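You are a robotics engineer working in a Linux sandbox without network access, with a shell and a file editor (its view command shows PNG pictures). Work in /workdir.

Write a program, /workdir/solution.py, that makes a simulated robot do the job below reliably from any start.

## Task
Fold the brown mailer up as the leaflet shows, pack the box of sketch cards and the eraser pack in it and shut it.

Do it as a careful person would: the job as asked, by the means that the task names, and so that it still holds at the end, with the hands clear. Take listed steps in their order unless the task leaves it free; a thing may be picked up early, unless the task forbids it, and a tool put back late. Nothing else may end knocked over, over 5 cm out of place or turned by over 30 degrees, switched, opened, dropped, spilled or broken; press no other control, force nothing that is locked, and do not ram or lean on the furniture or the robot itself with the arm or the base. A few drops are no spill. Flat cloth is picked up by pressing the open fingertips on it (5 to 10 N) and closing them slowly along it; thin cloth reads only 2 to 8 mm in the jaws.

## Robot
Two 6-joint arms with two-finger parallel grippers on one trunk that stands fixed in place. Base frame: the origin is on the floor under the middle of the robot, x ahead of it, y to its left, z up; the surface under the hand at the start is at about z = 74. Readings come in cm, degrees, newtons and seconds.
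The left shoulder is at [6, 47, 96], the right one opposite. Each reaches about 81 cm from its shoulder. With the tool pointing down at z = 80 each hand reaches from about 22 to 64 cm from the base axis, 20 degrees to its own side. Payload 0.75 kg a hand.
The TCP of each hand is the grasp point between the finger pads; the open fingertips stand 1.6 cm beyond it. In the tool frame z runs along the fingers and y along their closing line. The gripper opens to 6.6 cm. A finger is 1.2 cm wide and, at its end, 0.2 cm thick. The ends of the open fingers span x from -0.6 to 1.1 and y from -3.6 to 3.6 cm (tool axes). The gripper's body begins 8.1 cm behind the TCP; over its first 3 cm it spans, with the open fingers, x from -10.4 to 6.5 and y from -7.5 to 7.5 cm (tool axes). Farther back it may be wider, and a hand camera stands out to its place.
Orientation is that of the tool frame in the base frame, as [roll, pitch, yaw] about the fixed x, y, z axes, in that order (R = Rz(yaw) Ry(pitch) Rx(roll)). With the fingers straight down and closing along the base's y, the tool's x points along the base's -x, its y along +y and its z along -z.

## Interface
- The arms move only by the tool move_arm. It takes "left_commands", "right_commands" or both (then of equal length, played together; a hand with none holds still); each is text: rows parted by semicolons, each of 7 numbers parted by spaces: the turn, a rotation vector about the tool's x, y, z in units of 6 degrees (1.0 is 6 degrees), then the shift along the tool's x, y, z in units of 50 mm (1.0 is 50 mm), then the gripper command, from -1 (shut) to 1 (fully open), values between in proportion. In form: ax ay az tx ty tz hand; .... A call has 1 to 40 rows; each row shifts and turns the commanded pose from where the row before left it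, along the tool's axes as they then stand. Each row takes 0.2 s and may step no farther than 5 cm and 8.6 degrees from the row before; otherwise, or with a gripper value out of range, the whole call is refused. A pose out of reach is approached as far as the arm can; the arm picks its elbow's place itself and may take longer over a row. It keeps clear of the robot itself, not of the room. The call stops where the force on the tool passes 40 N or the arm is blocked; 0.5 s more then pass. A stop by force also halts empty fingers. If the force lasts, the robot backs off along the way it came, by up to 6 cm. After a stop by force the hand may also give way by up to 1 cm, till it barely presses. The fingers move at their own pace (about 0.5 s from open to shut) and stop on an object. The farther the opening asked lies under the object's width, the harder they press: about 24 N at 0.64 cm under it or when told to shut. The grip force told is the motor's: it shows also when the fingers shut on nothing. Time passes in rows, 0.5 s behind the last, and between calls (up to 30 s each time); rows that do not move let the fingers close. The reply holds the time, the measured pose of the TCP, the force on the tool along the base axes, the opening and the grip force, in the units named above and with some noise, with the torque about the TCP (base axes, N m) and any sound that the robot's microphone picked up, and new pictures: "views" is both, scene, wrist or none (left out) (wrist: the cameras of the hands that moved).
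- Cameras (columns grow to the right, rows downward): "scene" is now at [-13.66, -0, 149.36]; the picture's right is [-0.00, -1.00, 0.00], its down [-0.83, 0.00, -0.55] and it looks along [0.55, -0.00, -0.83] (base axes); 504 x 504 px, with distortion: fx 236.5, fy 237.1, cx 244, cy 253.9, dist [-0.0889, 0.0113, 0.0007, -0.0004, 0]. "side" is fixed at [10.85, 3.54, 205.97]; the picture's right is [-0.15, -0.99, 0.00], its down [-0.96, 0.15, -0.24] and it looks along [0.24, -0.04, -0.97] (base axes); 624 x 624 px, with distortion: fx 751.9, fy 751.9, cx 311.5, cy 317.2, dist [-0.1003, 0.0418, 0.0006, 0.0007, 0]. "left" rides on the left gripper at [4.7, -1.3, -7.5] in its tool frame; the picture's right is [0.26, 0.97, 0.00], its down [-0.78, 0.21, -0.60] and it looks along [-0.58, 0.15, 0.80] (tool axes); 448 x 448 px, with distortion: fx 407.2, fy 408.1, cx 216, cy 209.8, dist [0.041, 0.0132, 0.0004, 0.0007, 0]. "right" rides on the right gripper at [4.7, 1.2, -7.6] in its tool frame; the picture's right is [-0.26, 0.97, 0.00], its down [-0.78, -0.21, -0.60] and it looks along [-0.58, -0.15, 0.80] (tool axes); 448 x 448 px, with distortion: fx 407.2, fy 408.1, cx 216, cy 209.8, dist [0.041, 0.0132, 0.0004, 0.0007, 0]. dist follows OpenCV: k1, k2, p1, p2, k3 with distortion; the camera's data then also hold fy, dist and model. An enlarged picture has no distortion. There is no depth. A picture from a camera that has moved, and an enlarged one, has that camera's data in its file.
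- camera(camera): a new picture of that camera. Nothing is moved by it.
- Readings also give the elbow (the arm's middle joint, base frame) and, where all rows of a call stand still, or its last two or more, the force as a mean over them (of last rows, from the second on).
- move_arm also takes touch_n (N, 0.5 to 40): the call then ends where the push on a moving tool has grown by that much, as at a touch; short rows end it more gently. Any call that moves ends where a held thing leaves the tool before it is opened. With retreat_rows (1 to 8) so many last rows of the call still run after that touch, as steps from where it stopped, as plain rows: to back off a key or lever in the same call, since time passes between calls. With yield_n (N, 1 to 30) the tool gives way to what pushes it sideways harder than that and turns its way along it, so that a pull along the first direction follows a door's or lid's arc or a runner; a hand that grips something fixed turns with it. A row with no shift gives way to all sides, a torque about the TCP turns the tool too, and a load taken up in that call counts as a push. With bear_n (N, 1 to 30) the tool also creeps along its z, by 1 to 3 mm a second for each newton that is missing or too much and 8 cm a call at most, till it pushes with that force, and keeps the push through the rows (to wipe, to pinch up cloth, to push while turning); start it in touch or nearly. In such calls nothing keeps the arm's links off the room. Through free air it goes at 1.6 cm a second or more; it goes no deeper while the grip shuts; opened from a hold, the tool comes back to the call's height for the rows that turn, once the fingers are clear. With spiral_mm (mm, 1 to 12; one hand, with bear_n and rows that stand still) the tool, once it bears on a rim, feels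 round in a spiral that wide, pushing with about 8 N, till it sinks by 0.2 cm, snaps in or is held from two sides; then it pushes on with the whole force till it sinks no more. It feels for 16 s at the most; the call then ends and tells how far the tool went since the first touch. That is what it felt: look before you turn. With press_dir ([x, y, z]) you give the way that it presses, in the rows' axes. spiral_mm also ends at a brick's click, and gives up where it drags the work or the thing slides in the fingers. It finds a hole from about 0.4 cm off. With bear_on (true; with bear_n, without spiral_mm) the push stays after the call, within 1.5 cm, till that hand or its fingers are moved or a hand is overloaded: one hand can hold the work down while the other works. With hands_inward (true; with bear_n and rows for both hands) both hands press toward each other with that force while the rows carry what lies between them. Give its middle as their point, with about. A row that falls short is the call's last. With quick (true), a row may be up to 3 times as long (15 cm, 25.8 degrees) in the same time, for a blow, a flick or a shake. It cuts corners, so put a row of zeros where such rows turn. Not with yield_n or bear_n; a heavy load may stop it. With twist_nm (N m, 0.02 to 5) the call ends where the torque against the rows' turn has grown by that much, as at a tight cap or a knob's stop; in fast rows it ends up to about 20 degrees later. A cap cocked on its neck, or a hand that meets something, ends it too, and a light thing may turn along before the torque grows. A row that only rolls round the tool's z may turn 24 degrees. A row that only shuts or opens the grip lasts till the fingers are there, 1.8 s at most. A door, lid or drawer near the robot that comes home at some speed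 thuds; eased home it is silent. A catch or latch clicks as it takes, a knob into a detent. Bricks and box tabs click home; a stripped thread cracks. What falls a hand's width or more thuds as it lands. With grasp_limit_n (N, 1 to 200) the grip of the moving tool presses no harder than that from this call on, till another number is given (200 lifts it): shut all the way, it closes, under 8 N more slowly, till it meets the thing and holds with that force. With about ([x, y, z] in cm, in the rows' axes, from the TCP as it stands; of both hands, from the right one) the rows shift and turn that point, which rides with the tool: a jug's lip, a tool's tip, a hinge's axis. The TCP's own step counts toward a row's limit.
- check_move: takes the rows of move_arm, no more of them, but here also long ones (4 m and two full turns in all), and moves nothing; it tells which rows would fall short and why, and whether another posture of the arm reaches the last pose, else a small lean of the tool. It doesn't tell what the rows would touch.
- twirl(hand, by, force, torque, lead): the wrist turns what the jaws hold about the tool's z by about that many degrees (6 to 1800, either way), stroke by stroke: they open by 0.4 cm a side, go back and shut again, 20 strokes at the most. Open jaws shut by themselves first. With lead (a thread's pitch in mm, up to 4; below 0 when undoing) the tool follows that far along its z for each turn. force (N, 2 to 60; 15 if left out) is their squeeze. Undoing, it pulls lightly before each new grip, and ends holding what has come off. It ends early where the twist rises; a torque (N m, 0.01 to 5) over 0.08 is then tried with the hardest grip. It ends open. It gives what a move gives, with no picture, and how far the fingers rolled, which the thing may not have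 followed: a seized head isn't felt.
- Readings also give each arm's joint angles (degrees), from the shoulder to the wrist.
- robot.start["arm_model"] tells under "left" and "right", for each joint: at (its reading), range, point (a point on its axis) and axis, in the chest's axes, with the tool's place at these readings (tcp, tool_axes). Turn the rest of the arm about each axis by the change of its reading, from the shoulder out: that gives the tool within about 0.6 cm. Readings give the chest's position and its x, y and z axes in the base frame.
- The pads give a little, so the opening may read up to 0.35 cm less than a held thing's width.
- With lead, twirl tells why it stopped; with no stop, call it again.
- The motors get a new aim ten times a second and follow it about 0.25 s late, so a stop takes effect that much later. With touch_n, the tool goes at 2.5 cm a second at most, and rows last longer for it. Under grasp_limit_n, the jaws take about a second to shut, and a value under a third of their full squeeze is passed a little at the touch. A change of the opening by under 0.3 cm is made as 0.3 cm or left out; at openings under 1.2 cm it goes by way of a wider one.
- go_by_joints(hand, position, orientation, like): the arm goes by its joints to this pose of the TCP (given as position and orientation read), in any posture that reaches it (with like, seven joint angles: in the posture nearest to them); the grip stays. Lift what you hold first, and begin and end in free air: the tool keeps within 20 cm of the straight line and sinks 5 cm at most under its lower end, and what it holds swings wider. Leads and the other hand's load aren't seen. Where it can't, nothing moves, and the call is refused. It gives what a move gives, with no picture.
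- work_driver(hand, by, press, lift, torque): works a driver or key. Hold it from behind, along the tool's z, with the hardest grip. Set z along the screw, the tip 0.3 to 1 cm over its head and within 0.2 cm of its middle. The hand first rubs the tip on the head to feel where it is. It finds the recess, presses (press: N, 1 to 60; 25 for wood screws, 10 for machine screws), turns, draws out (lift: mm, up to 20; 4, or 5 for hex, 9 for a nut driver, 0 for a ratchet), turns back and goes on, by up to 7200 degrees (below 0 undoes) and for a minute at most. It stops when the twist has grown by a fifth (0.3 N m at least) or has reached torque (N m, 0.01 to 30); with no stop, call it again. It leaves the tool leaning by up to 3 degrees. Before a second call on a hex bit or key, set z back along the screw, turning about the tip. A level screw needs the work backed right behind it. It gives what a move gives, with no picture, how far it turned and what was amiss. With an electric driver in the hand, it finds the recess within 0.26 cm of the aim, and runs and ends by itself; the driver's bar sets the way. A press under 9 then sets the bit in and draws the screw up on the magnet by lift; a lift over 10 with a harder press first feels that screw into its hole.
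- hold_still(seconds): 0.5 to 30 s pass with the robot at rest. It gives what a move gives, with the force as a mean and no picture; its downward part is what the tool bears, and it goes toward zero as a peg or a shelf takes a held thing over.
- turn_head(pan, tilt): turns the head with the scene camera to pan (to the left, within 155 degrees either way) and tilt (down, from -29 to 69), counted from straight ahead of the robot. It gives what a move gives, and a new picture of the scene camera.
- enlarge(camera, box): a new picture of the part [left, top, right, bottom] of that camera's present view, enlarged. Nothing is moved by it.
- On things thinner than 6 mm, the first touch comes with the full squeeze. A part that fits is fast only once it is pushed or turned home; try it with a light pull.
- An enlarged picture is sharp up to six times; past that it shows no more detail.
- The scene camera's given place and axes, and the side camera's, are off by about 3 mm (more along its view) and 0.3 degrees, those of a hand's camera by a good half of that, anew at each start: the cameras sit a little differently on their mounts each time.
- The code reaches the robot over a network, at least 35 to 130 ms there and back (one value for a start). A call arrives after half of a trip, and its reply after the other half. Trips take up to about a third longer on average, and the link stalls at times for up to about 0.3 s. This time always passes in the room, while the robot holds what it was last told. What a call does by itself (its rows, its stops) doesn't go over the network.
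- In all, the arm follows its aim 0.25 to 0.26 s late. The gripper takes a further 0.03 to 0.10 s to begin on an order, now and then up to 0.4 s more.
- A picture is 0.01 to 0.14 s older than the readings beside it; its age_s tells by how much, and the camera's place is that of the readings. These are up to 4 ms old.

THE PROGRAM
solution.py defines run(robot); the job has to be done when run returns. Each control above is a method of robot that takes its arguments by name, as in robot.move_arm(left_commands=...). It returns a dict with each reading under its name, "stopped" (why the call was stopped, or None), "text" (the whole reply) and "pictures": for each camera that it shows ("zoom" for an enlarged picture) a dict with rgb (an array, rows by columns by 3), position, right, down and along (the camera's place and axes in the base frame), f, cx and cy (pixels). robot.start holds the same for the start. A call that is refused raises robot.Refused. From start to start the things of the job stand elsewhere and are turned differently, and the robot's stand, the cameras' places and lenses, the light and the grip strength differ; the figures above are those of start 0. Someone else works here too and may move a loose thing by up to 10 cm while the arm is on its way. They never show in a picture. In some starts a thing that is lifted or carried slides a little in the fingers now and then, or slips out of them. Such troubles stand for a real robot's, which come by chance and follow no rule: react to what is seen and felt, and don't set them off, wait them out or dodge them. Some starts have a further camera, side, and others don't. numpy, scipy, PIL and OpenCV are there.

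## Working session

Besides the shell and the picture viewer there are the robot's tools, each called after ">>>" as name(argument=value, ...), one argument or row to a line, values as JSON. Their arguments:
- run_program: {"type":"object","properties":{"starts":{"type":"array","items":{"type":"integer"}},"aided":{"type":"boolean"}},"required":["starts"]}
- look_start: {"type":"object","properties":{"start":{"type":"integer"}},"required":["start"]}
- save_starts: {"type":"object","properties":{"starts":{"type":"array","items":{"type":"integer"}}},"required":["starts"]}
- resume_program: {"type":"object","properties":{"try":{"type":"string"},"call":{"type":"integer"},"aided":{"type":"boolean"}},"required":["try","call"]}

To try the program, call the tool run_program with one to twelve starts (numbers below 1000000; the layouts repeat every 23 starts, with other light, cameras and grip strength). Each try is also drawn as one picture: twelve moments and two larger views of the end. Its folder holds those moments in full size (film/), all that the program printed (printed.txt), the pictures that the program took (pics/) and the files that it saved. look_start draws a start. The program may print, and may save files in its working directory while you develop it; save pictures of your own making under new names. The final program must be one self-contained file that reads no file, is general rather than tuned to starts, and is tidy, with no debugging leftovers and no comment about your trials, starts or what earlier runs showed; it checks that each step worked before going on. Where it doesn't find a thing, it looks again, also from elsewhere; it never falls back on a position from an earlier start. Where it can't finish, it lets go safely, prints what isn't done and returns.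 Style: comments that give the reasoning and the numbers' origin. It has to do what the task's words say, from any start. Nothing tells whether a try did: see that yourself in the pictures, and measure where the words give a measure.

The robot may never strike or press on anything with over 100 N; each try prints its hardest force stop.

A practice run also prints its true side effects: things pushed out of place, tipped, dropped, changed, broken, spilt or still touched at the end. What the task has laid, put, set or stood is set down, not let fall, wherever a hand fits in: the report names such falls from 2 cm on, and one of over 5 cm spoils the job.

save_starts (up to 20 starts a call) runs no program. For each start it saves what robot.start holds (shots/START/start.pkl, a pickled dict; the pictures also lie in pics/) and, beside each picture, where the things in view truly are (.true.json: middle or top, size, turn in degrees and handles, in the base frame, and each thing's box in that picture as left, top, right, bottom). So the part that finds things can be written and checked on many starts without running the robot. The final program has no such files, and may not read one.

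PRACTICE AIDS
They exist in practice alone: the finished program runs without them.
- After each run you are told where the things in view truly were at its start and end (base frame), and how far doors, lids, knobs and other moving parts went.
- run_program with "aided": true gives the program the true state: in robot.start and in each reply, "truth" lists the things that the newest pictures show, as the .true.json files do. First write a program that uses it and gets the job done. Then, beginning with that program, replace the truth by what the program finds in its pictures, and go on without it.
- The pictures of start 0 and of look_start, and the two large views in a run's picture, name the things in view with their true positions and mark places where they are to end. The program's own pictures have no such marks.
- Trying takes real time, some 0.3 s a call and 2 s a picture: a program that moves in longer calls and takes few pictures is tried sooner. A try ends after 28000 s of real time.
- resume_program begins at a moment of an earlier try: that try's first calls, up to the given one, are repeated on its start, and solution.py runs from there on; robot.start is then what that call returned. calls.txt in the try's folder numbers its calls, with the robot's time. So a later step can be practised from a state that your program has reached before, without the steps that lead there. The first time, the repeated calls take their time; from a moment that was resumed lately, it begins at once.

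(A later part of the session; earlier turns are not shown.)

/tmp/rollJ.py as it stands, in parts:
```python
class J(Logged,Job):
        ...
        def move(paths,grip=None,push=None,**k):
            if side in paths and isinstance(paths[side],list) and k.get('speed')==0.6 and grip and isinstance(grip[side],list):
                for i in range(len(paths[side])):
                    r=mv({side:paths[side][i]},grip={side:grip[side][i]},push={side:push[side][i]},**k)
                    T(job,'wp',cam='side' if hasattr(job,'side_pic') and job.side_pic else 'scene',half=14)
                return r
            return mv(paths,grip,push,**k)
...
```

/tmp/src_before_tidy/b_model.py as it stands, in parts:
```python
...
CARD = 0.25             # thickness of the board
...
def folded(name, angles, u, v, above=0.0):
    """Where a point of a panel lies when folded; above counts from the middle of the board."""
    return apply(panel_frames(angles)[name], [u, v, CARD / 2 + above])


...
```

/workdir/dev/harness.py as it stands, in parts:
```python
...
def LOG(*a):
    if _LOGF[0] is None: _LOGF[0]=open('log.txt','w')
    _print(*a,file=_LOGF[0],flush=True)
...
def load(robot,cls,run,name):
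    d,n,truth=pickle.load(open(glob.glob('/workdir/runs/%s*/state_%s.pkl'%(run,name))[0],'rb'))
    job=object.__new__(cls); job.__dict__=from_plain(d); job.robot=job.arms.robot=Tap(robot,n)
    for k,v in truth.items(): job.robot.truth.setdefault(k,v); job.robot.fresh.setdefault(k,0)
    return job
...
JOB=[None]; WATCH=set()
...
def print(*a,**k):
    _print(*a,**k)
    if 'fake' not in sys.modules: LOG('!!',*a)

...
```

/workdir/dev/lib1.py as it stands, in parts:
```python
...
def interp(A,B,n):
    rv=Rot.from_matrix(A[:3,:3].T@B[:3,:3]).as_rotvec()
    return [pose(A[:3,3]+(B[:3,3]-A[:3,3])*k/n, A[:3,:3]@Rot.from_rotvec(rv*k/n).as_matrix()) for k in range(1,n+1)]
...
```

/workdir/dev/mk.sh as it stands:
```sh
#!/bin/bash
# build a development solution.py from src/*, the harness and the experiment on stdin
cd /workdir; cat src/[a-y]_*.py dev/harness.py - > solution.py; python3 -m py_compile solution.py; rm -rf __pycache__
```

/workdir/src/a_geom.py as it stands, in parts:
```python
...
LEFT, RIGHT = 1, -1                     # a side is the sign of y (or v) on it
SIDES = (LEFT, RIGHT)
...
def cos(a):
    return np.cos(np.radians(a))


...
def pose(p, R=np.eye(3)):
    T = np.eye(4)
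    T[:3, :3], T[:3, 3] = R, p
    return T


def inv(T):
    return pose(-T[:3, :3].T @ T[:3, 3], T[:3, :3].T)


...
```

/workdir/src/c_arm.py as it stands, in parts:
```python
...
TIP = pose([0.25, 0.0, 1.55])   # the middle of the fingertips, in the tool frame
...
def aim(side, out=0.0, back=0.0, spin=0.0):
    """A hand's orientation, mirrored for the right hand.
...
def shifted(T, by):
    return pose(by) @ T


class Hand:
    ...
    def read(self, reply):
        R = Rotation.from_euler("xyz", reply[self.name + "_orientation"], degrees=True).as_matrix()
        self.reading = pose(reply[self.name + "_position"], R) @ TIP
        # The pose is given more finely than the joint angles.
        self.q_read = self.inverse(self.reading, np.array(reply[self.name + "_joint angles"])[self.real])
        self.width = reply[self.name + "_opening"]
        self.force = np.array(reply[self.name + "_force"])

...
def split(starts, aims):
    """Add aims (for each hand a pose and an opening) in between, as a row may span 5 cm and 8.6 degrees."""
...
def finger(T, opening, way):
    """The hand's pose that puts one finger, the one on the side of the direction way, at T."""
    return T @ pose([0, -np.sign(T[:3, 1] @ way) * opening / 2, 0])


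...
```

```bash
cd /workdir; sed -e 's/BEl=[0-9]*//;s/FEl=[0-9]*//;s/Inl=[0-9]*//;s/Rml=[0-9]*//;s/Oul=[0-9]*//' runs/075_start51/log.txt | cut -c1-170 | tail -58; python3 - <<'EOF'
import re
for st in ('074_start51',):
    L=open('/workdir/runs/%s/log.txt'%st).read().split('\n')
    print('\n'.join(l[:140] for l in L if 'roll_side:1524' in l and '| r' in l))
EOF
```

```text
  #237 lift_side:1482<run | l -5.5 2.3 3.2 lag -0.4 0.2 -0.4 F -1 3 6 o0.20 | r -2.8 -16.8 4.6 lag -0.4 -0.0 -0.3 F -0 -1 -4 o3.55
  #238 lift_side:1483<run | r -2.6 -8.7 9.6 lag -0.6 0.3 -0.4 F -2 -5 1 o3.55
  #239 lift_side:1484<run | r -2.9 -19.1 9.7 lag -0.3 0.0 -0.3 F 3 2 -3 o3.54
  #240 lift_side:1485<run | l -5.7 2.5 2.8 lag -0.2 0.0 -0.0 F -1 3 0 o3.49
  #241 leave:905<lift_side | l -8.5 26.9 30.7 lag -0.0 -0.2 -0.7 F 1 -1 0 o3.49 | r -6.5 -27.7 30.3 lag -0.1 0.5 -0.3 F 1 1 -2 o3.54
LOOK #242 t654 (40.02 0.19 -1.5) err (-0.11 0.07 0.1) tilt 0 misfit [0.0] Our=37 Inr=2
  #243 move:2242<come | l -1.8 3.3 1.9 lag 0.1 -0.1 -0.5 F -3 2 2 o0.00
  #245 move:2242<hold | l -1.5 3.2 0.4 lag -0.2 -0.0 -0.1 F -4 5 18 o0.00
  #246 move:2242<come | r -2.8 -22.4 4.3 lag -0.2 -0.2 -0.2 F -3 -1 2 o1.35
  #247 move:2239<roll_side | r -2.6 -18.4 4.4 lag -0.4 -0.2 -0.3 F -3 -3 2 o1.35
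T#248 wp [40.4, 0.0, 74.1] -2.0 tilt 0 BEr=95  FEr=91  Inr=1  Our=37  Rmr=1  Wgl=1? back=87 front=88
  #249 move:2239<roll_side | r -2.6 -17.4 6.3 lag -0.4 -0.2 -0.3 F -0 -1 -3 o1.35
T#250 wp [40.4, 0.0, 74.1] -2.0 tilt 0 BEr=95  FEr=91  Inr=1  Our=43  Rmr=1  Wgl=1? back=87 front=88
  #251 move:2239<roll_side | r -2.5 -16.0 8.0 lag -0.5 -0.1 -0.4 F 1 -0 -2 o1.33
T#252 wp [40.4, 0.0, 74.1] -2.0 tilt 0 BEr=95?  FEr=91  Inr=2  Our=53  Rmr=2  Wgl=1? back=87 front=88
  #253 move:2239<roll_side | r -2.9 -14.9 8.8 lag -0.5 0.1 -0.3 F -0 -0 -4 o2.15
T#254 wp [40.4, 0.0, 74.1] -2.0 tilt 0 BEr=95?  FEr=91  Inr=2  Our=61  Rmr=3  Wgl=1? back=87 front=88
  #255 move:2239<roll_side | r -3.2 -13.8 9.4 lag -0.6 0.2 -0.4 F 0 -0 -3 o3.04
T#256 wp [40.4, 0.0, 74.1] -2.0 tilt 0 BEr=95?  FEr=91  Inr=3  Our=69  Rmr=4  Wgl=1? back=87 front=88
  #257 move:2239<roll_side | r -3.5 -12.5 9.7 lag -0.6 0.2 -0.5 F 0 -0 -4 o4.08
T#258 wp [40.4, 0.0, 74.1] -2.0 tilt 0 BEr=95?  FEr=91  Inr=4  Our=77  Rmr=5  Wgl=1? back=87 front=88
  #259 move:2239<roll_side | r -3.6 -11.2 9.5 lag -0.7 0.2 -0.5 F -3 -4 1 o5.07
T#260 wp [40.4, 0.0, 74.1] -2.0 tilt 0 BEr=95?  FEr=91  Inr=4  Our=86  Rmr=5  Wgl=1? back=87 front=88
  #261 move:2239<roll_side | r -3.4 -10.0 9.1 lag -0.9 0.2 -0.4 F -4 -4 1 o5.94
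T#262 wp [40.4, 0.0, 74.1] -2.0 tilt 0 BEr=95?  FEr=91  Inr=8  Our=90  Rmr=10  Wgl=1? back=87 front=88
  #263 move:2239<roll_side | r -2.7 -9.6 8.8 lag -1.0 0.4 -0.6 F -2 -5 2 o5.94
T#264 wp [40.4, 0.0, 74.1] -2.0 tilt 0 BEr=95?  FEr=91  Inr=13  Our=91  Rmr=16  Wgl=1? back=87 front=88
  #265 move:2239<roll_side | r -2.7 -8.7 8.2 lag -1.0 0.3 -0.6 F -3 -5 2 o5.94
T#266 wp [40.4, 0.0, 74.1] -2.0 tilt 0 BEr=95  FEr=91  Inr=13  Our=91  Rmr=27  Wgl=1? back=87 front=88
  #267 move:2239<roll_side | r -2.6 -7.9 7.4 lag -1.0 0.1 -0.6 F -2 -4 3 o5.96
T#268 wp [40.4, 0.0, 74.1] -2.0 tilt 0 BEr=95  FEr=91  Inr=13  Our=90  Rmr=39  Wgl=1? back=87 front=88
  #269 move:2239<roll_side | r -2.6 -7.4 6.5 lag -1.0 0.1 -0.7 F -3 -6 5 o6.01
T#270 wp [40.4, 0.0, 74.1] -2.0 tilt 0 BEr=95  FEr=94  Inr=13  Our=91  Rmr=50  Wgl=1? back=87 front=88
  #271 move:2239<roll_side | r -2.6 -7.2 5.5 lag -1.0 0.1 -0.8 F -3 -7 7 o6.36
T#272 wp [40.4, 0.0, 74.1] -2.0 tilt 0 BEr=95  FEr=95  Inr=13  Our=91  Rmr=61  Wgl=1? back=87 front=88
  #273 move:2239<roll_side | r -2.1 -7.2 4.4 lag -0.8 0.1 -0.3 F -3 -5 2 o5.31
T#274 wp [40.4, 0.0, 74.1] -2.0 tilt 0 BEr=96  FEr=96  Inr=11  Our=91  Rmr=82  Wgl=1? back=87 front=88
  #275 move:2239<roll_side | r -1.7 -7.3 3.8 lag -0.7 0.2 -0.2 F -3 -4 2 o4.90
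T#276 wp [40.4, 0.0, 74.1] -2.0 tilt 0 BEr=96  FEr=95  Inr=10  Our=91  Rmr=97  Wgl=1? back=87 front=88
  #277 move:2239<roll_side | r -1.7 -7.4 3.3 lag -0.7 0.1 -0.1 F -3 -5 3 o4.33
T#278 wp [40.4, 0.0, 74.1] -2.0 tilt 0 BEr=94  FEr=92  Inr=23  Our=90  Rmr=99  Wgl=1? back=87 front=88
  #279 move:2239<roll_side | r -1.7 -7.8 2.3 lag -0.7 0.2 0.2 F 1 2 4 o3.70
T#280 wp [40.4, 0.0, 74.1] -2.0 tilt 0 BEr=94  FEr=92  Inr=40  Our=90  Rmr=99  Wgl=1? back=87 front=88
  #281 move:2239<roll_side | r -1.8 -8.2 1.7 lag -0.6 0.2 0.2 F -0 1 4 o3.04
T#282 wp [40.4, 0.0, 74.1] -2.0 tilt 0 BEr=92  FEr=92  Inr=53  Our=90  Rmr=99  Wgl=1? back=87 front=88
  #283 move:2239<roll_side | r -1.8 -8.4 1.7 lag -0.6 0.0 -0.1 F 2 4 6 o2.29
T#284 wp [40.4, 0.0, 74.1] -2.0 tilt 0 BEr=89  FEr=89  Inr=62  Our=89  Rmr=98  Wgl=1? back=87 front=88
  #285 move:2242<roll_side | r -1.8 -8.5 1.7 lag -0.6 -0.5 -0.4 F -3 -4 -0 o2.29
  #286 move:2242<roll_side | r -1.7 -9.1 1.8 lag -0.7 0.1 -0.5 F -5 -9 4 o0.85
  #287 move:2242<roll_side | r -1.7 -9.0 1.8 lag -0.7 0.1 -0.5 F 2 4 -2 o0.89
   keys ['stopped', 'text', 't', "right joints allow a turn about the tool's z of", 'chest position', 'chest axes', 'head pan, tilt', 'heard', 'truth', 'pictures']
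   >> heard: click, click
  #288 move:2242<roll_side | r -1.7 -9.1 1.7 lag -0.7 0.2 -0.4 F -4 -7 8 o0.90
  #289 move:2242<roll_side | r -1.4 -9.3 1.5 lag -1.0 0.3 -0.2 F 4 5 -3 o1.60
  #290 move:2242<roll_side | r -1.4 -9.2 1.5 lag -1.0 0.3 -0.2 F 3 4 -2 o3.00
  #291 move:2242<leave | r -6.9 -27.9 30.7 lag -0.4 0.6 -0.7 F 3 2 0 o3.00
  #292 move:2242<leave | l -8.6 26.9 30.6 lag -0.1 -0.3 -0.6 F 1 -0 -3 o0.00
T#293 end [40.5, -0.1, 74.1] -2.0 tilt 0 BEr=90? ? FEr=90  Inr=99  Our=90  Rmr=80  Wgl=1 back=88? front=88?
  #247 roll_side:1524<lock_side | r -3.2 -10.0 9.4 lag -1.1 0.2 -0.7 F -1 -3 3 o6.04
  #248 roll_side:1524<lock_side | r -2.6 -7.1 6.7 lag -1.1 0.0 -2.0 F -11 -20 26 o6.10
  #249 roll_side:1524<lock_side | r -2.5 -6.8 5.3 lag 0.1 -0.5 -2.2 F -16 -16 30 o4.56
  #250 roll_side:1524<lock_side | r -2.5 -7.0 5.4 lag 0.0 0.0 0.0 F 0 -0 5 o4.33
  #274 roll_side:1524<lock_side | r -4.1 -9.7 9.0 lag -0.2 -0.1 -0.3 F -3 -3 1 o5.97
  #275 roll_side:1524<lock_side | r -4.0 -6.8 6.1 lag 0.3 -0.2 -1.4 F -13 -17 25 o6.40
  #276 roll_side:1524<lock_side | r -2.3 -7.1 4.3 lag -0.1 -0.2 -1.1 F -9 -13 20 o4.51
  #277 roll_side:1524<lock_side | r -2.2 -7.1 4.2 lag -0.2 -1.3 -2.7 F -7 -2 34 o4.29
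  #302 roll_side:1524<lock_side | r -4.2 -9.8 8.9 lag -0.2 -0.1 -0.2 F -3 -2 0 o6.01
  #303 roll_side:1524<lock_side | r -3.9 -7.0 5.9 lag 0.2 -0.0 -1.2 F -13 -16 22 o6.10
  #304 roll_side:1524<lock_side | r -2.3 -7.0 4.3 lag -0.1 -0.3 -1.1 F -11 -10 21 o4.46
  #305 roll_side:1524<lock_side | r -2.2 -7.1 4.2 lag -0.2 -1.4 -2.7 F -8 -1 35 o4.21
  #330 roll_side:1524<lock_side | r -4.1 -9.8 8.7 lag -0.2 -0.0 -0.0 F -3 -3 2 o5.98
  #331 roll_side:1524<lock_side | r -3.3 -6.6 7.0 lag -0.4 -0.4 -2.3 F -13 -15 28 o6.01
  #332 roll_side:1524<lock_side | r -3.1 -6.1 6.6 lag 0.0 0.0 0.0 F 1 0 4 o5.35
  #357 roll_side:1524<lock_side | r -4.6 -9.7 8.7 lag 0.2 -0.2 0.0 F -3 -1 2 o6.01
  #358 roll_side:1524<lock_side | r -4.5 -6.6 4.8 lag 0.8 -0.4 -0.1 F -6 -3 4 o6.01
  #359 roll_side:1524<lock_side | r -2.5 -6.9 4.3 lag 0.1 -0.4 -1.1 F -10 -11 22 o4.53
  #360 roll_side:1524<lock_side | r -2.3 -7.0 4.4 lag 0.0 0.0 0.0 F -2 -3 -1 o4.51
  #397 roll_side:1524<lock_side | r -4.3 -9.8 8.8 lag -0.1 -0.1 -0.1 F -3 -3 1 o5.98
  #398 roll_side:1524<lock_side | r -3.9 -6.9 5.9 lag 0.3 -0.2 -1.2 F -15 -17 24 o6.08
  #399 roll_side:1524<lock_side | r -2.2 -6.9 4.3 lag -0.2 -0.4 -1.1 F -9 -11 18 o4.49
  #400 roll_side:1524<lock_side | r -2.2 -6.9 4.3 lag -0.2 -1.5 -2.8 F -5 -1 34 o4.30
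```

```bash
cd /workdir; cat dev/dry.py | head -60; python3 - <<'EOF'
src=''.join(open('src/'+f).read() for f in ['a_geom.py','b_model.py','c_arm.py'])
exec(src)
def blend(x, table):
    table = np.array(table, float)
    return [np.interp(x, table[:, 0], column) for column in table[:, 1:].T]
def steps(a, b, size=10):
    return list(np.linspace(a, b, int(np.ceil(abs(b - a) / size)) + 1))
def creases(wall, roll, side=LEFT):
    rim = np.interp(roll, (0, 20, 113, 180), (0, 11, 99, 95))
    return {("outer", side): wall, ("rim", side): rim, ("inner", side): roll - rim}
def touch(wall, roll):
    return folded(("inner", LEFT), creases(wall, roll), -2.4, 15.3 + 4.1, -CARD)
first=25
way = [(a, *blend(a, ((first, 0, 50, 85, 1.3), (first + 20, 15, 48, 75, 1.3), (90, 20, 36, 40, 6.0)))) for a in steps(first, 90)]
for roll in steps(35, 165, 13):
    _, v, w = touch(90, roll)
    lean = np.clip(np.degrees(np.arctan2(w - 3.2, 9.5 - v)), 0, 30)
    twist = np.interp(lean, (15, 30), (0, 24))
    way.append((90, roll, lean, twist, 6.0 if roll < 75 else min(6.2, (9.5 - v) / cos(lean) / cos(twist))))
np.set_printoptions(precision=2,suppress=True)
for wall,roll,lean,twist,op in way:
    T = pose(touch(wall, roll), aim(LEFT, lean, 0, twist - 180)); C=finger(T,op,Z-Y)
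    print('%3.0f %3.0f lean %2.0f tw %2.0f op %.1f'%(wall,roll,lean,twist,op),T[:3,3],C[:3,3],2*C[:3,3]-T[:3,3], 'x',T[:3,0])
EOF
```

```text
#!/usr/bin/env python3
"""dry.py <<EOF ... script using j ... EOF : runs the program's motions with ideal arms and reports tight places."""
import sys; sys.path.insert(0,'/workdir/dev'); import fake,numpy as np,cv2,traceback,pickle
G=fake.source(); globals().update({k:v for k,v in G.items() if k[0]!='_'})
NOTES=[]; SHOTS=[]; OBST={}; ONLY=[]
def noted(job,angles):
    def deco(f):
        def g(*a,**k):
            T=f(*a,**k); NOTES.append((T,angles(*a,**k))); return T
        return g
    return deco
G['noted']=noted
for n in ('S','T_','T','LOG','sync'): globals()[n]=G[n]=lambda *a,**k:None
def hand_cloud(T,o,k=3): return np.vstack([apply(P,fake.PARTS[a]['S'][::k]) for a,P in fake.part_poses(T,o).items()])
def card_gaps(M,ang,T,o):
    F=panel_frames(ang); PP=fake.part_poses(T,o); out={}; c=apply(T,[0,0,-11])
    tips=[apply(T,[0,sg*o/2,0]) for sg in (1,-1)]
    for n in F:
        W=apply(M@F[n],fake.panel_samples(G,n)); W=W[np.linalg.norm(W-c,axis=1)<15]
        if not len(W): continue
        for a,P in PP.items():
            V=W[np.linalg.norm(W-tips[a=='f-'],axis=1)>1.7] if a[0]=='f' else W
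            if len(V):
                d=fake.sd(a,P,V).min()-.125
                if d<(.1 if a[0]=='f' else 1.0): out[short(n)+'/'+(a[0] if a[0]=='f' else a)]=min(d,out.get(short(n)+'/'+a[0],9))
    return out
class DryArms(Arms):
    def __init__(s,job):
        s.job=job; s.hands=fake.hands(G); s.quiet=False; s.carrying=False
        for k,h in s.hands.items():
            A=job.parked(k); h.q_goal=h.q_read=h.inverse(A,h.at); h.opening=h.width=OPEN; h.sag=np.zeros(6)
    def play(s,rows,options):
        rows={k:[x[:2] for x in r] for k,r in rows.items()}; n=len(next(iter(rows.values()))); bad={}
        def low(key,v,i):
            if v<bad.get(key,(99,))[0]: bad[key]=(v,i)
        for i in range(n):
            for k,r in rows.items():
                h=s[k]; T,o=r[i]; q=h.inverse(T,h.q_goal); t=NAME[k][0]+':'
                if np.abs(q-h.q_goal).max()>22: low(t+'jump',-np.abs(q-h.q_goal).max(),i)
                h.q_goal=h.q_read=q; h.opening=o; h.width=max(o,getattr(s,'held',.25))
                reach=norm(T[:3,3]-21.55*T[:3,2]-[6,k*47,96]); m=np.minimum(q-h.limits[:,0],h.limits[:,1]-q)
                if reach>57.5: low(t+'reach',58.5-reach,i)
                if m.min()<10: low(t+'limit%d'%(m.argmin()+1),m.min(),i)
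                if q[4]<15: low(t+'pitch',q[4],i)
            if s.quiet or (i%2 and i<n-1): continue
            ang=dict(s.job.angles)
            for k,r in rows.items():
                if NOTES:
                    d=[norm(N[:3,3]-r[i][0][:3,3])+norm(N[:3,:3]-r[i][0][:3,:3]) for N,_ in NOTES]
                    if min(d)<1: ang.update(NOTES[int(np.argmin(d))][1])
            for k,h in s.hands.items():
                T,o=h.goal,h.opening; t=NAME[k][0]+':'
                if k in rows or ang!=s.job.angles:
                    for key,v in card_gaps(s.job.M,ang,T,o).items(): low(t+key,v,i)
                if k in rows:
                    d,a,w=fake.hand_room(T,o)
                    if d<(1.5 if w=='plate' else .8): low(t+w+'/'+a,d,i)
                    if OBST:
                        W=hand_cloud(T,o)
                        for nm,(B,size) in OBST.items():
 25   0 lean 50 tw 85 op 1.3 [-2.4  18.56  4.17] [-3.05 18.6   4.12] [-3.7  18.63  4.08] x [ 0.09  0.64 -0.76]
 34   7 lean 49 tw 80 op 1.3 [-2.4  17.48  6.06] [-3.04 17.55  5.97] [-3.68 17.62  5.89] x [ 0.17  0.65 -0.74]
 44  14 lean 48 tw 76 op 1.3 [-2.4  16.    7.64] [-3.03 16.1   7.52] [-3.66 16.21  7.4 ] x [ 0.25  0.65 -0.72]
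 53  16 lean 46 tw 69 op 2.1 [-2.4  14.56  8.69] [-3.39 14.83  8.42] [-4.38 15.09  8.14] x [ 0.36  0.65 -0.67]
 62  17 lean 43 tw 62 op 3.1 [-2.4  13.03  9.45] [-3.76 13.56  8.94] [-5.12 14.1   8.44] x [ 0.47  0.64 -0.61]
 71  18 lean 41 tw 54 op 4.1 [-2.4  11.4   9.94] [-4.05 12.29  9.16] [-5.7  13.18  8.39] x [ 0.58  0.61 -0.53]
 81  19 lean 38 tw 47 op 5.0 [-2.4   9.71 10.14] [-4.25 11.04  9.08] [-6.09 12.38  8.01] x [ 0.68  0.57 -0.46]
 90  20 lean 36 tw 40 op 6.0 [-2.4   8.01 10.05] [-4.33  9.87  8.7 ] [-6.26 11.73  7.35] x [ 0.77  0.52 -0.38]
 90  35 lean 30 tw 24 op 6.0 [-2.4   6.88  9.57] [-3.62  9.25  8.19] [-4.84 11.62  6.82] x [ 0.91  0.35 -0.2 ]
 90  48 lean 30 tw 24 op 6.0 [-2.4   6.02  8.92] [-3.62  8.4   7.55] [-4.84 10.77  6.18] x [ 0.91  0.35 -0.2 ]
 90  61 lean 30 tw 24 op 6.0 [-2.4   5.34  8.1 ] [-3.62  7.71  6.73] [-4.84 10.09  5.36] x [ 0.91  0.35 -0.2 ]
 90  74 lean 30 tw 24 op 6.0 [-2.4   4.85  7.15] [-3.62  7.23  5.78] [-4.84  9.6   4.41] x [ 0.91  0.35 -0.2 ]
 90  87 lean 30 tw 24 op 6.2 [-2.4   4.59  6.11] [-3.66  7.05  4.7 ] [-4.92  9.5   3.28] x [ 0.91  0.35 -0.2 ]
 90 100 lean 21 tw  9 op 5.3 [-2.4   4.57  5.05] [-2.81  7.03  4.12] [-3.22  9.5   3.2 ] x [ 0.99  0.14 -0.05]
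 90 113 lean 10 tw  0 op 4.8 [-2.4   4.79  4.  ] [-2.4   7.14  3.6 ] [-2.4  9.5  3.2] x [ 1.  0. -0.]
 90 126 lean  0 tw  0 op 4.3 [-2.4   5.19  3.17] [-2.4   7.35  3.17] [-2.4   9.5   3.17] x [1. 0. 0.]
 90 139 lean  0 tw  0 op 3.7 [-2.4   5.78  2.46] [-2.4   7.64  2.46] [-2.4   9.5   2.46] x [1. 0. 0.]
 90 152 lean  0 tw  0 op 3.0 [-2.4   6.51  1.9 ] [-2.4  8.   1.9] [-2.4  9.5  1.9] x [1. 0. 0.]
 90 165 lean  0 tw  0 op 2.1 [-2.4   7.35  1.51] [-2.4   8.43  1.51] [-2.4   9.5   1.51] x [1. 0. 0.]
```

```bash
cd /workdir; for r in runs/061_* runs/069_* runs/074_*; do echo -n "${r#runs/} "; grep -E "roll_side:[0-9]+<lock_side" $r/log.txt | grep -E "o(5\.[89]|6\.[0-9])" | head -4 | sed -E 's/.*\| (.) ([-0-9. ]+) lag ([-0-9. ]+) F ([-0-9 ]+) o.*/\1 [\3] F[\4]/' | tr '\n' ' '; echo; done
```

```text
061_start23 l [-0.2 -0.3 0.2] F[-3 4 2] l [-0.4 -0.2 -0.1] F[-1 3 3] r [-0.2 0.3 -0.1] F[-4 -4 2] r [-0.5 0.2 -0.2] F[-2 -7 7] 
061_start24 l [-0.0 -0.3 0.3] F[-3 5 1] l [-0.2 -0.3 0.1] F[-2 4 4] r [-0.2 0.3 0.3] F[-4 -4 3] r [-0.3 0.4 0.1] F[-2 -4 4] 
061_start25 l [-0.2 -0.3 -0.1] F[-4 5 2] l [-0.5 -0.3 -0.3] F[-5 7 7] r [-0.3 0.3 0.0] F[-2 -3 3] r [-0.5 0.3 -0.2] F[-2 -4 4] 
061_start28 l [-0.2 -0.3 0.2] F[-3 5 1] l [-0.4 -0.3 -0.1] F[-3 6 5] r [-0.4 0.4 0.0] F[-3 -5 1] r [-0.7 0.3 -0.4] F[-2 -5 5] 
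061_start30 l [-0.3 -0.3 0.1] F[-3 4 3] l [-0.5 -0.3 -0.4] F[-3 6 6] r [-0.2 0.3 0.0] F[-2 -6 1] r [-0.4 0.1 -0.3] F[-3 -5 4] 
061_start33 l [-0.1 -0.4 0.1] F[-2 4 2] l [-0.2 -0.4 0.1] F[-3 4 4] r [-0.4 0.5 0.0] F[-3 -4 2] r [-0.6 0.2 -0.2] F[-2 -3 4] 
061_start4 l [-0.3 -0.2 0.0] F[-4 4 2] l [-0.5 -0.2 -0.5] F[-2 7 6] r [-0.2 0.3 0.1] F[-2 -4 1] r [-0.4 0.2 -0.1] F[-2 -2 4] 
061_start50 l [-0.2 -0.5 0.1] F[-3 5 2] l [-0.4 -0.2 -0.0] F[-1 5 4] r [-0.2 0.4 0.0] F[-4 -4 2] r [-0.5 0.3 -0.0] F[-2 -3 3] 
069_start26 l [-0.2 -0.3 0.2] F[-2 4 2] l [-0.4 -0.4 -0.1] F[-2 5 8] r [-0.2 0.3 -0.0] F[-2 -3 2] r [-0.4 0.4 -0.2] F[-3 -5 5] 
069_start27 l [-0.2 -0.4 0.3] F[-3 5 1] l [-0.3 -0.3 0.0] F[-2 5 3] r [-0.0 0.4 0.2] F[-4 -4 2] r [-0.2 0.4 0.1] F[-2 -4 4] 
069_start29 l [-0.1 -0.3 0.1] F[-2 5 2] l [-0.3 -0.4 -0.1] F[-3 4 6] r [-0.5 0.4 0.2] F[-3 -4 2] r [-0.6 0.4 0.1] F[-2 -4 3] 
069_start31 l [-0.1 -0.3 -0.0] F[-3 5 1] l [-0.3 -0.3 -0.5] F[-2 4 5] r [-0.5 0.4 -0.1] F[-3 -5 1] r [-0.6 0.4 -0.4] F[-2 -5 5] 
069_start32 l [-0.2 -0.3 0.0] F[-3 5 2] l [-0.4 -0.2 -0.4] F[-2 6 6] r [-0.2 0.4 0.2] F[-3 -3 1] r [-0.4 0.2 -0.1] F[-2 -3 4] 
069_start34 l [0.0 -0.1 0.2] F[-4 4 2] l [-0.2 -0.4 -0.0] F[-3 6 6] r [-0.3 0.3 0.2] F[-3 -4 1] r [-0.4 0.2 0.0] F[-3 -6 5] 
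069_start46 l [-0.1 -0.4 0.2] F[-3 6 2] l [-0.3 -0.2 -0.4] F[-2 5 4] r [-0.2 0.2 0.1] F[-3 -3 3] r [-0.5 0.2 -0.2] F[-3 -6 5] 
069_start47 l [-0.1 -0.5 -0.0] F[-3 4 2] l [-0.3 -0.3 -0.4] F[-4 6 6] r [-0.1 0.6 0.1] F[-3 -5 3] r [-0.3 0.3 0.0] F[-2 -3 3] 
074_start48 l [-0.3 -0.4 0.2] F[-3 3 2] l [-0.5 -0.3 -0.3] F[-2 6 5] r [-0.2 0.3 0.1] F[-3 -5 2] r [-0.4 0.2 -0.2] F[-2 -3 6] 
074_start49 l [-0.3 -0.3 0.2] F[-2 4 2] l [-0.5 -0.4 -0.1] F[-2 5 3] r [-0.3 0.3 0.1] F[-3 -4 1] r [-0.5 0.4 -0.2] F[-2 -6 6] 
074_start51 l [-0.5 -0.1 -0.0] F[-2 4 0] l [-0.9 -0.5 -0.3] F[-4 10 8] r [-1.1 0.2 -0.7] F[-1 -3 3] r [-1.1 0.0 -2.0] F[-11 -20 26] 
074_start53 l [-0.3 -0.3 0.0] F[-3 4 2] l [-0.5 -0.3 -0.2] F[-3 4 4] r [-0.2 0.3 0.1] F[-3 -4 2] r [-0.5 0.2 -0.2] F[-2 -7 6] 
074_start55 l [-0.5 -0.4 0.0] F[-3 5 2] l [-0.7 -0.4 -0.6] F[-4 8 8] r [-0.1 0.5 0.2] F[-3 -5 2] r [-0.3 0.3 0.1] F[-2 -3 3] 
074_start56 l [-0.2 -0.4 0.1] F[-3 4 2] l [-0.4 -0.4 -0.1] F[-2 5 4] r [-0.2 0.4 0.0] F[-2 -5 1] r [-0.4 0.3 -0.3] F[-4 -6 4] 
074_start57 l [-0.2 -0.4 0.0] F[-4 4 2] l [-0.3 -0.3 -0.0] F[-3 4 3] r [-0.3 0.2 0.2] F[-2 -5 1] r [-0.6 0.3 -0.1] F[-2 -6 6] 
074_start73 
```

```bash
cd /workdir; grep -l "left the tool" runs/06[19]_*/log.txt runs/074*/log.txt | wc -l; for f in $(grep -l "left the tool" runs/06[19]_*/log.txt runs/074*/log.txt); do echo "== $f"; grep -n -B2 -A12 "left the tool" $f | grep -E "left the tool|leave|unhold" | cut -c1-150 | head -6; done | head -70; grep -rn "go_by_joints" runs/*/calls.txt | wc -l
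dev/mk.sh <<'EOF'
class J(Logged,Job): pass
def run(robot):
    job=load(robot,J,'074_start51','s7'); JOB[0]=job
    def tour(label):
        LOG(label)
        for d in ([0,0,-5],[5,0,0],[0,-5,0],[0,0,5],[-5,0,0],[0,5,0]):
            job.arms.move({s:shifted(job.arms[s].goal,np.array(d)*[1,s,1]) for s in SIDES},rest=1)
    tour('before')
    for s in SIDES:
        h=job.arms[s]; T=h.sent@inv(TIP); q=np.zeros(7); q[h.real]=h.q_read
        r=job.robot.go_by_joints(hand=h.name,position=[float(x) for x in T[:3,3]],orientation=[float(x) for x in Rotation.from_matrix(T[:3,:3]).as_euler('xyz',degrees=True)],like=[float(x) for x in q])
        LOG(r['text']); h.read(r); LOG(T[:3,3],h.lag,job.robot.t)
    tour('after')
    tour('again')
EOF
```

```text
6
== runs/061_start25/log.txt
252:   >> stopped in row 19 (right hand): the held thing left the tool; the commanded pose is now the measured one
254:!! Looking again, as a move was cut short: stopped in row 19 (right hand): the held thing left the tool; the commanded pose is now the measured on
259-  #263 leave:896<withdraw | r -7.1 -27.7 30.6 lag -0.0 0.1 -0.6 F 3 3 1 o3.30
== runs/061_start33/log.txt
292:   >> stopped in row 14 (right hand): the held thing left the tool; the commanded pose is now the measured one
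294:   >> stopped in row 1 (right hand): the held thing left the tool; the commanded pose is now the measured one
304-  #316 leave:896<unhold | l -16.0 28.3 30.5 lag 0.1 0.1 -0.5 F 3 -1 2 o0.00
305-  #317 leave:896<unhold | r -15.3 -25.6 30.5 lag -0.3 0.0 -0.5 F 2 2 1 o5.54
== runs/061_start4/log.txt
320:   >> stopped in row 14 (right hand): the held thing left the tool; the commanded pose is now the measured one
322:   >> stopped in row 1 (right hand): the held thing left the tool; the commanded pose is now the measured one
332-  #348 leave:896<unhold | l -15.5 28.6 30.6 lag -0.1 -0.0 -0.6 F 2 -2 1 o0.00
333-  #349 leave:896<unhold | r -16.2 -25.6 30.5 lag 0.5 0.1 -0.5 F 3 2 2 o5.52
== runs/069_start27/log.txt
332:   >> stopped in row 14 (right hand): the held thing left the tool; the commanded pose is now the measured one
338-  #355 leave:896<unhold | l -16.1 28.4 31.9 lag 0.4 -0.2 -1.9 F 3 -1 1 o0.00
339-  #356 leave:896<unhold | r -15.1 -25.8 30.8 lag 0.1 -0.0 -0.8 F 2 2 2 o5.50
== runs/069_start31/log.txt
306:   >> stopped in row 14 (right hand): the held thing left the tool; the commanded pose is now the measured one
316-  #330 leave:896<unhold | l -15.0 28.2 30.4 lag -0.2 0.3 -0.4 F 2 -2 1 o0.00
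317-  #331 leave:896<unhold | r -16.1 -25.6 30.9 lag 0.4 0.1 -0.9 F 2 2 1 o5.54
== runs/074_start51/log.txt
209:   >> stopped in row 3 (left hand): the held thing left the tool; the commanded pose is now the measured one
217-  #227 leave:905<roll_side | l -7.7 27.6 31.2 lag -0.1 -0.4 -1.2 F 2 -3 1 o3.03
218-  #228 leave:905<unhold | r -6.6 -27.5 30.7 lag 0.1 0.7 -0.7 F 0 -0 -2 o0.00
0
```

>>> resume_program(
  try="074_start51",
  call=229,
  aided=true,
)

```text
start 51: the program ran to its end; ended at 645 s after 20 calls; force stops 0; side effects: none; picture: runs/076_start51/film.png
truly, at the start (base frame, cm): brown mailer middle [37.5, 9.1, 74.1], turned -109.0 degrees; box of sketch cards middle [52.5, -27.2, 74.9], turned 132.0 degrees; brown mailer inside top [37.9, 8.9, 74.3], turned -109.0 degrees; eraser pack middle [61.3, 29.7, 74.9], turned 168.0 degrees; brown mailer right wall top middle [32.6, -5.1, 74.1], turned to 0.0 degrees (shut 90.0, open 0.0); brown mailer right inner wall middle [31.6, -7.9, 74.1], turned to 0.0 degrees (shut 90.0, open 0.0); brown mailer right outer wall middle [33.6, -2.3, 74.1], turned to -0.0 degrees (shut 90.0, open 0.0); brown mailer right back ear middle [41.7, -4.6, 74.1], turned to 0.0 degrees (shut 90.0, open 0.0); brown mailer left front ear middle [33.3, 22.8, 74.1], turned to -0.0 degrees (shut 90.0, open 0.0); brown mailer left outer wall middle [41.4, 20.4, 74.1], turned to -0.0 degrees (shut 90.0, open 0.0); brown mailer left wall top middle [42.4, 23.2, 74.1], turned to 0.0 degrees (shut 90.0, open 0.0); brown mailer right front ear middle [25.7, 0.9, 74.1], turned to -0.0 degrees (shut 90.0, open 0.0); brown mailer left inner wall middle [43.4, 26.0, 74.1], turned to 0.0 degrees (shut 90.0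, open 0.0); brown mailer front wall middle [29.4, 11.9, 74.1], turned to 0.0 degrees (shut 90.0, open 0.0); brown mailer right lid wing middle [50.3, -6.1, 74.1], turned to 0.0 degrees (shut 90.0, open 0.0); brown mailer left back ear middle [49.2, 17.3, 74.1], turned to 0.0 degrees (shut 90.0, open 0.0)
truly, at the end (base frame, cm): brown mailer middle [39.9, -0.1, 74.1], turned -92.0 degrees; box of sketch cards middle [49.8, -38.0, 74.9], turned 155.0 degrees; brown mailer inside top [40.3, -0.1, 74.3], turned -92.0 degrees; eraser pack middle [27.6, 32.8, 74.9], turned -100.0 degrees; brown mailer right lid wing middle [45.9, -10.5, 85.3], turned to 0.0 degrees (shut 90.0, open 0.0); brown mailer left lid wing middle [46.7, 9.7, 85.3], turned to 1.2 degrees (shut 90.0, open 0.0); brown mailer left wall top middle [40.3, 8.9, 79.5], turned to 78.3 degrees (shut 90.0, open 0.0); brown mailer tuck flap middle [46.7, -0.4, 93.2], turned to -0.0 degrees (shut 90.0, open 0.0); brown mailer right inner wall middle [39.2, -18.0, 74.3], turned to 0.0 degrees (shut 90.0, open 0.0); brown mailer left front ear middle [36.9, 9.0, 76.7], turned to 89.5 degrees (shut 90.0, open 0.0); brown mailer right wall top middle [39.3, -15.1, 74.2], turned to 1.0 degrees (shut 90.0, open 0.0); brown mailer right front ear middle [36.2, -8.9, 76.7], turned to 91.2 degrees (shut 90.0, open 0.0); brown mailer left outer wall middle [40.3, 9.2, 76.8], turned to 89.6 degrees (shut 90.0, open 0.0); brown mailer left inner wall middle [40.2, 8.5, 77.0], turned to 100.8 degrees (shut 90.0, open 0.0); board clip middle [45.8, 44.5, 77.9], turned -90.0 degrees; brown mailer right outer wall middle [39.4, -12.1, 74.2], turned to 0.7 degrees (shut 90.0, open 0.0)
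truly, parts that move: brown mailer right wall top turns from 90 (shut) to 0 (open) degrees: 0 at the start, 0 to 1 on the way, 1 at the end; brown mailer right inner wall turns from 90 (shut) to 0 (open) degrees: 0 at the start, 0 to 0 on the way, 0 at the end; brown mailer right outer wall turns from 90 (shut) to 0 (open) degrees: -0 at the start, -0 to 0.7 on the way, 0.7 at the end; brown mailer right back ear turns from 90 (shut) to 0 (open) degrees: 0 at the start, 0 to 94.7 on the way, 94.7 at the end; brown mailer left front ear turns from 90 (shut) to 0 (open) degrees: -0 at the start, -0 to 89.5 on the way, 89.5 at the end; brown mailer left outer wall turns from 90 (shut) to 0 (open) degrees: -0 at the start, -0 to 89.6 on the way, 89.6 at the end; brown mailer left wall top turns from 90 (shut) to 0 (open) degrees: 0 at the start, 0 to 78.3 on the way, 78.3 at the end; brown mailer right front ear turns from 90 (shut) to 0 (open) degrees: -0 at the start, -0 to 91.2 on the way, 91.2 at the end
```

```bash
cd /workdir; cut -c1-190 runs/076_start51/log.txt
```

```text
before
  #230 tour:2239<run | l -8.2 27.1 25.8 lag -0.3 -0.3 -0.8 F -0 -0 1 o3.03 | r -6.5 -27.7 25.5 lag -0.1 0.5 -0.5 F 1 0 1 o0.00
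  #231 tour:2239<run | l -3.3 27.0 25.8 lag -0.2 -0.1 -0.8 F -4 2 -2 o3.03 | r -1.6 -27.3 25.3 lag 0.0 0.3 -0.3 F -4 -1 -2 o0.00
  #232 tour:2239<run | l -3.2 22.0 26.0 lag -0.1 -0.1 -1.0 F -4 3 -2 o3.03 | r -1.9 -22.3 25.3 lag 0.1 0.3 -0.3 F -2 -3 -1 o0.00
  #233 tour:2239<run | l -3.4 22.0 31.0 lag 0.1 -0.1 -1.0 F -1 0 -2 o3.03 | r -2.0 -22.3 30.5 lag 0.3 0.3 -0.5 F -0 -0 -3 o0.00
  #234 tour:2239<run | l -8.3 21.7 30.9 lag -0.1 0.0 -0.9 F 4 -3 1 o3.03 | r -6.9 -22.7 30.6 lag 0.1 0.5 -0.6 F 3 1 2 o0.00
  #235 tour:2239<run | l -8.5 26.8 31.0 lag -0.1 -0.1 -1.0 F 3 -2 2 o3.03 | r -7.1 -27.5 30.6 lag 0.4 0.3 -0.6 F 3 2 2 o0.00
t: 629.6
left_position: [31.72, 26.98, 106.41]
left_orientation: [177.3, -0.5, 0.8]
left_force: [-0.7, -0.5, 1.7]
left_torque: [-0.01, -0.05, 0.05]
left_opening: 3.03
left_finger_force: 0.1
left_joint angles: [36.8, -7.7, 0.0, 98.1, 1.8, 87.6, -142.5]
left_elbow: [7.5, 45.89, 126.5]
right_position: [31.38, -28.16, 105.99]
right_orientation: [171.8, -23.1, 86.2]
right_force: [3.0, 2.8, 0.5]
right_torque: [-0.03, -0.05, -0.06]
right_opening: 0.0
right_finger_force: 24.5
right_joint angles: [27.1, -21.0, 0.0, 114.8, 16.4, 67.6, 118.8]
right_elbow: [1.41, -49.41, 126.1]
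chest position: [-0.0, -0.01, 96.0]
chest axes: [[1.0, 0.0, 0.0], [0.0, 1.0, 0.0], [0.0, 0.0, 1.0]]
head pan, tilt: [-0.1, 54.0]
[ 31.75  27.14 106.55] [-0.11 -0.16 -0.81] 629.6
t: 630.4
left_position: [31.72, 26.99, 106.38]
left_orientation: [177.3, -0.5, 0.8]
left_force: [-1.2, 0.1, 1.5]
left_torque: [-0.02, -0.02, 0.08]
left_opening: 3.03
left_finger_force: 0.0
left_joint angles: [36.8, -7.7, 0.0, 98.1, 1.8, 87.6, -142.5]
left_elbow: [7.5, 45.89, 126.5]
right_position: [31.56, -28.4, 105.51]
right_orientation: [172.2, -22.0, 86.1]
right_force: [-1.7, 0.1, -0.4]
right_torque: [0.04, 0.0, 0.0]
right_opening: 0.0
right_finger_force: 24.3
right_joint angles: [27.0, -20.3, 0.0, 114.8, 15.6, 67.8, 118.7]
right_elbow: [1.69, -49.2, 126.2]
chest position: [-0.0, -0.01, 96.0]
chest axes: [[1.0, 0.0, 0.0], [0.0, 1.0, 0.0], [0.0, 0.0, 1.0]]
head pan, tilt: [-0.1, 54.0]
[ 31.74 -28.32 105.95] [ 0.3   0.51 -0.14] 630.4
after
  #238 tour:2239<run | l -8.3 26.9 24.9 lag -0.3 -0.1 0.1 F 1 -1 2 o3.03 | r -6.7 -27.5 24.7 lag 0.1 0.3 0.3 F -1 -0 2 o0.00
  #239 tour:2239<run | l -3.4 27.3 25.0 lag -0.2 -0.3 0.0 F -3 1 -2 o3.03 | r -1.8 -27.3 24.5 lag 0.2 0.3 0.5 F -4 -1 -1 o0.00
  #240 tour:2239<run | l -3.2 22.0 24.9 lag -0.2 -0.1 0.1 F -3 4 -1 o3.03 | r -1.9 -22.4 24.5 lag 0.1 0.3 0.5 F -3 -3 -1 o0.00
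  #241 tour:2239<run | l -3.2 22.0 30.0 lag -0.2 -0.1 -0.0 F -0 0 -2 o3.03 | r -2.0 -22.5 29.7 lag 0.2 0.5 0.3 F -0 -1 -2 o0.00
  #242 tour:2239<run | l -8.1 21.9 30.2 lag -0.2 -0.1 -0.2 F 5 -3 1 o3.03 | r -7.1 -22.8 29.9 lag 0.3 0.6 0.1 F 3 2 2 o0.00
  #243 tour:2239<run | l -8.3 27.0 30.4 lag -0.2 -0.3 -0.4 F 3 -3 2 o3.03 | r -6.9 -27.8 29.8 lag 0.3 0.6 0.2 F 3 2 1 o0.00
again
  #244 tour:2239<run | l -8.2 27.0 25.2 lag -0.3 -0.3 -0.2 F -0 -0 2 o3.03 | r -6.7 -27.9 24.6 lag 0.1 0.6 0.4 F 1 0 2 o0.00
  #245 tour:2239<run | l -3.4 27.3 25.0 lag -0.1 -0.4 0.0 F -5 2 -1 o3.03 | r -1.6 -27.5 24.7 lag -0.0 0.5 0.3 F -3 -1 -1 o0.00
  #246 tour:2239<run | l -3.3 22.1 24.9 lag -0.1 -0.2 0.1 F -4 3 -1 o3.03 | r -1.9 -22.3 24.5 lag 0.1 0.3 0.5 F -3 -3 -1 o0.00
  #247 tour:2239<run | l -3.2 22.1 29.9 lag -0.1 -0.1 0.1 F -0 1 -2 o3.03 | r -1.9 -22.3 29.7 lag 0.1 0.2 0.3 F 1 -0 -2 o0.00
  #248 tour:2239<run | l -8.3 21.9 30.0 lag -0.1 -0.1 -0.0 F 4 -2 1 o3.03 | r -6.8 -22.3 30.0 lag 0.0 0.1 -0.0 F 3 2 1 o0.00
  #249 tour:2239<run | l -8.3 26.8 30.2 lag -0.2 0.0 -0.2 F 2 -3 2 o3.03 | r -6.8 -27.5 30.1 lag 0.2 0.3 -0.1 F 2 1 1 o0.00
```

```bash
cd /workdir; grep saved runs/074_start51/log.txt | head -3
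dev/mk.sh <<'EOF'
class J(Logged,Job): pass
def run(robot):
    job=load(robot,J,'074_start51','s0'); JOB[0]=job
    def tour(label):
        LOG(label)
        for d in ([0,0,-5],[5,0,0],[0,-5,0],[0,0,5],[-5,0,0],[0,5,0]):
            job.arms.move({s:shifted(job.arms[s].goal,np.array(d)*[1,s,1]) for s in SIDES},rest=1)
    tour('before')
    for k in range(2):
      for s in SIDES:
        h=job.arms[s]; T=h.sent@inv(TIP); q=np.zeros(7); q[h.real]=h.q_read
        r=job.robot.go_by_joints(hand=h.name,position=[float(x) for x in T[:3,3]],orientation=[float(x) for x in Rotation.from_matrix(T[:3,:3]).as_euler('xyz',degrees=True)],like=[float(x) for x in q])
        h.read(r); LOG(T[:3,3],r[h.name+'_position'],h.lag,job.robot.t,[k for k in r if not k.startswith(('left_','right_'))])
      tour('after')
EOF
```

```text
saved s0 call 21 t 42.5
saved s1 call 36 t 67.2
saved s2 call 62 t 112.3
```

>>> resume_program(
  try="074_start51",
  call=21,
  aided=true,
)

```text
start 51: the program ran to its end; ended at 68 s after 22 calls; force stops 0; side effects: none; picture: runs/077_start51/film.png
truly, at the start (base frame, cm): brown mailer middle [37.5, 9.1, 74.1], turned -109.0 degrees; box of sketch cards middle [52.5, -27.2, 74.9], turned 132.0 degrees; brown mailer inside top [37.9, 8.9, 74.3], turned -109.0 degrees; eraser pack middle [61.3, 29.7, 74.9], turned 168.0 degrees; brown mailer right wall top middle [32.6, -5.1, 74.1], turned to 0.0 degrees (shut 90.0, open 0.0); brown mailer right inner wall middle [31.6, -7.9, 74.1], turned to 0.0 degrees (shut 90.0, open 0.0); brown mailer right outer wall middle [33.6, -2.3, 74.1], turned to -0.0 degrees (shut 90.0, open 0.0); brown mailer right back ear middle [41.7, -4.6, 74.1], turned to 0.0 degrees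 (shut 90.0, open 0.0); brown mailer left front ear middle [33.3, 22.8, 74.1], turned to -0.0 degrees (shut 90.0, open 0.0); brown mailer left outer wall middle [41.4, 20.4, 74.1], turned to -0.0 degrees (shut 90.0, open 0.0); brown mailer left wall top middle [42.4, 23.2, 74.1], turned to 0.0 degrees (shut 90.0, open 0.0); brown mailer right front ear middle [25.7, 0.9, 74.1], turned to -0.0 degrees (shut 90.0, open 0.0); brown mailer left inner wall middle [43.4, 26.0, 74.1], turned to 0.0 degrees (shut 90.0, open 0.0); brown mailer front wall middle [29.4, 11.9, 74.1], turned to 0.0 degrees (shut 90.0, open 0.0); brown mailer right lid wing middle [50.3, -6.1, 74.1], turned to 0.0 degrees (shut 90.0, open 0.0); brown mailer left back ear middle [49.2, 17.3, 74.1], turned to 0.0 degrees (shut 90.0, open 0.0)
truly, at the end (base frame, cm): brown mailer middle [37.5, 9.1, 74.1], turned -109.0 degrees; box of sketch cards middle [52.5, -27.2, 74.9], turned 132.0 degrees; brown mailer inside top [37.9, 8.9, 74.3], turned -109.0 degrees; eraser pack middle [61.3, 29.7, 74.9], turned 168.0 degrees; brown mailer left front ear middle [33.3, 22.8, 74.1], turned to -0.0 degrees (shut 90.0, open 0.0); brown mailer left wall top middle [42.4, 23.2, 74.1], turned to 0.0 degrees (shut 90.0, open 0.0); brown mailer left inner wall middle [43.4, 26.0, 74.1], turned to 0.0 degrees (shut 90.0, open 0.0); brown mailer left outer wall middle [41.4, 20.4, 74.1], turned to -0.0 degrees (shut 90.0, open 0.0); brown mailer front wall middle [29.4, 11.9, 74.1], turned to 0.0 degrees (shut 90.0, open 0.0); board clip middle [45.8, 44.5, 77.9], turned -90.0 degrees; brown mailer right inner wall middle [31.6, -7.9, 74.1], turned to 0.0 degrees (shut 90.0, open 0.0); brown mailer left back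 ear middle [49.2, 17.3, 74.1], turned to 0.0 degrees (shut 90.0, open 0.0); stump cup middle [34.0, 51.0, 77.0], turned -80.0 degrees; drawing board middle [53.0, 48.5, 82.2], turned -90.0 degrees; brown mailer right wall top middle [32.6, -5.1, 74.1], turned to 0.0 degrees (shut 90.0, open 0.0); board clip middle [45.8, 52.5, 77.9], turned -90.0 degrees
truly, parts that move: brown mailer right wall top turns from 90 (shut) to 0 (open) degrees: 0 at the start, 0 to 0 on the way, 0 at the end; brown mailer right inner wall turns from 90 (shut) to 0 (open) degrees: 0 at the start, 0 to 0 on the way, 0 at the end; brown mailer right outer wall turns from 90 (shut) to 0 (open) degrees: -0 at the start, -0 to -0 on the way, -0 at the end; brown mailer right back ear turns from 90 (shut) to 0 (open) degrees: 0 at the start, 0 to 0 on the way, 0 at the end; brown mailer left front ear turns from 90 (shut) to 0 (open) degrees: -0 at the start, -0 to -0 on the way, -0 at the end; brown mailer left outer wall turns from 90 (shut) to 0 (open) degrees: -0 at the start, -0 to -0 on the way, -0 at the end; brown mailer left wall top turns from 90 (shut) to 0 (open) degrees: 0 at the start, 0 to 0 on the way, 0 at the end; brown mailer right front ear turns from 90 (shut) to 0 (open) degrees: -0 at the start, -0 to -0 on the way, -0 at the end
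```

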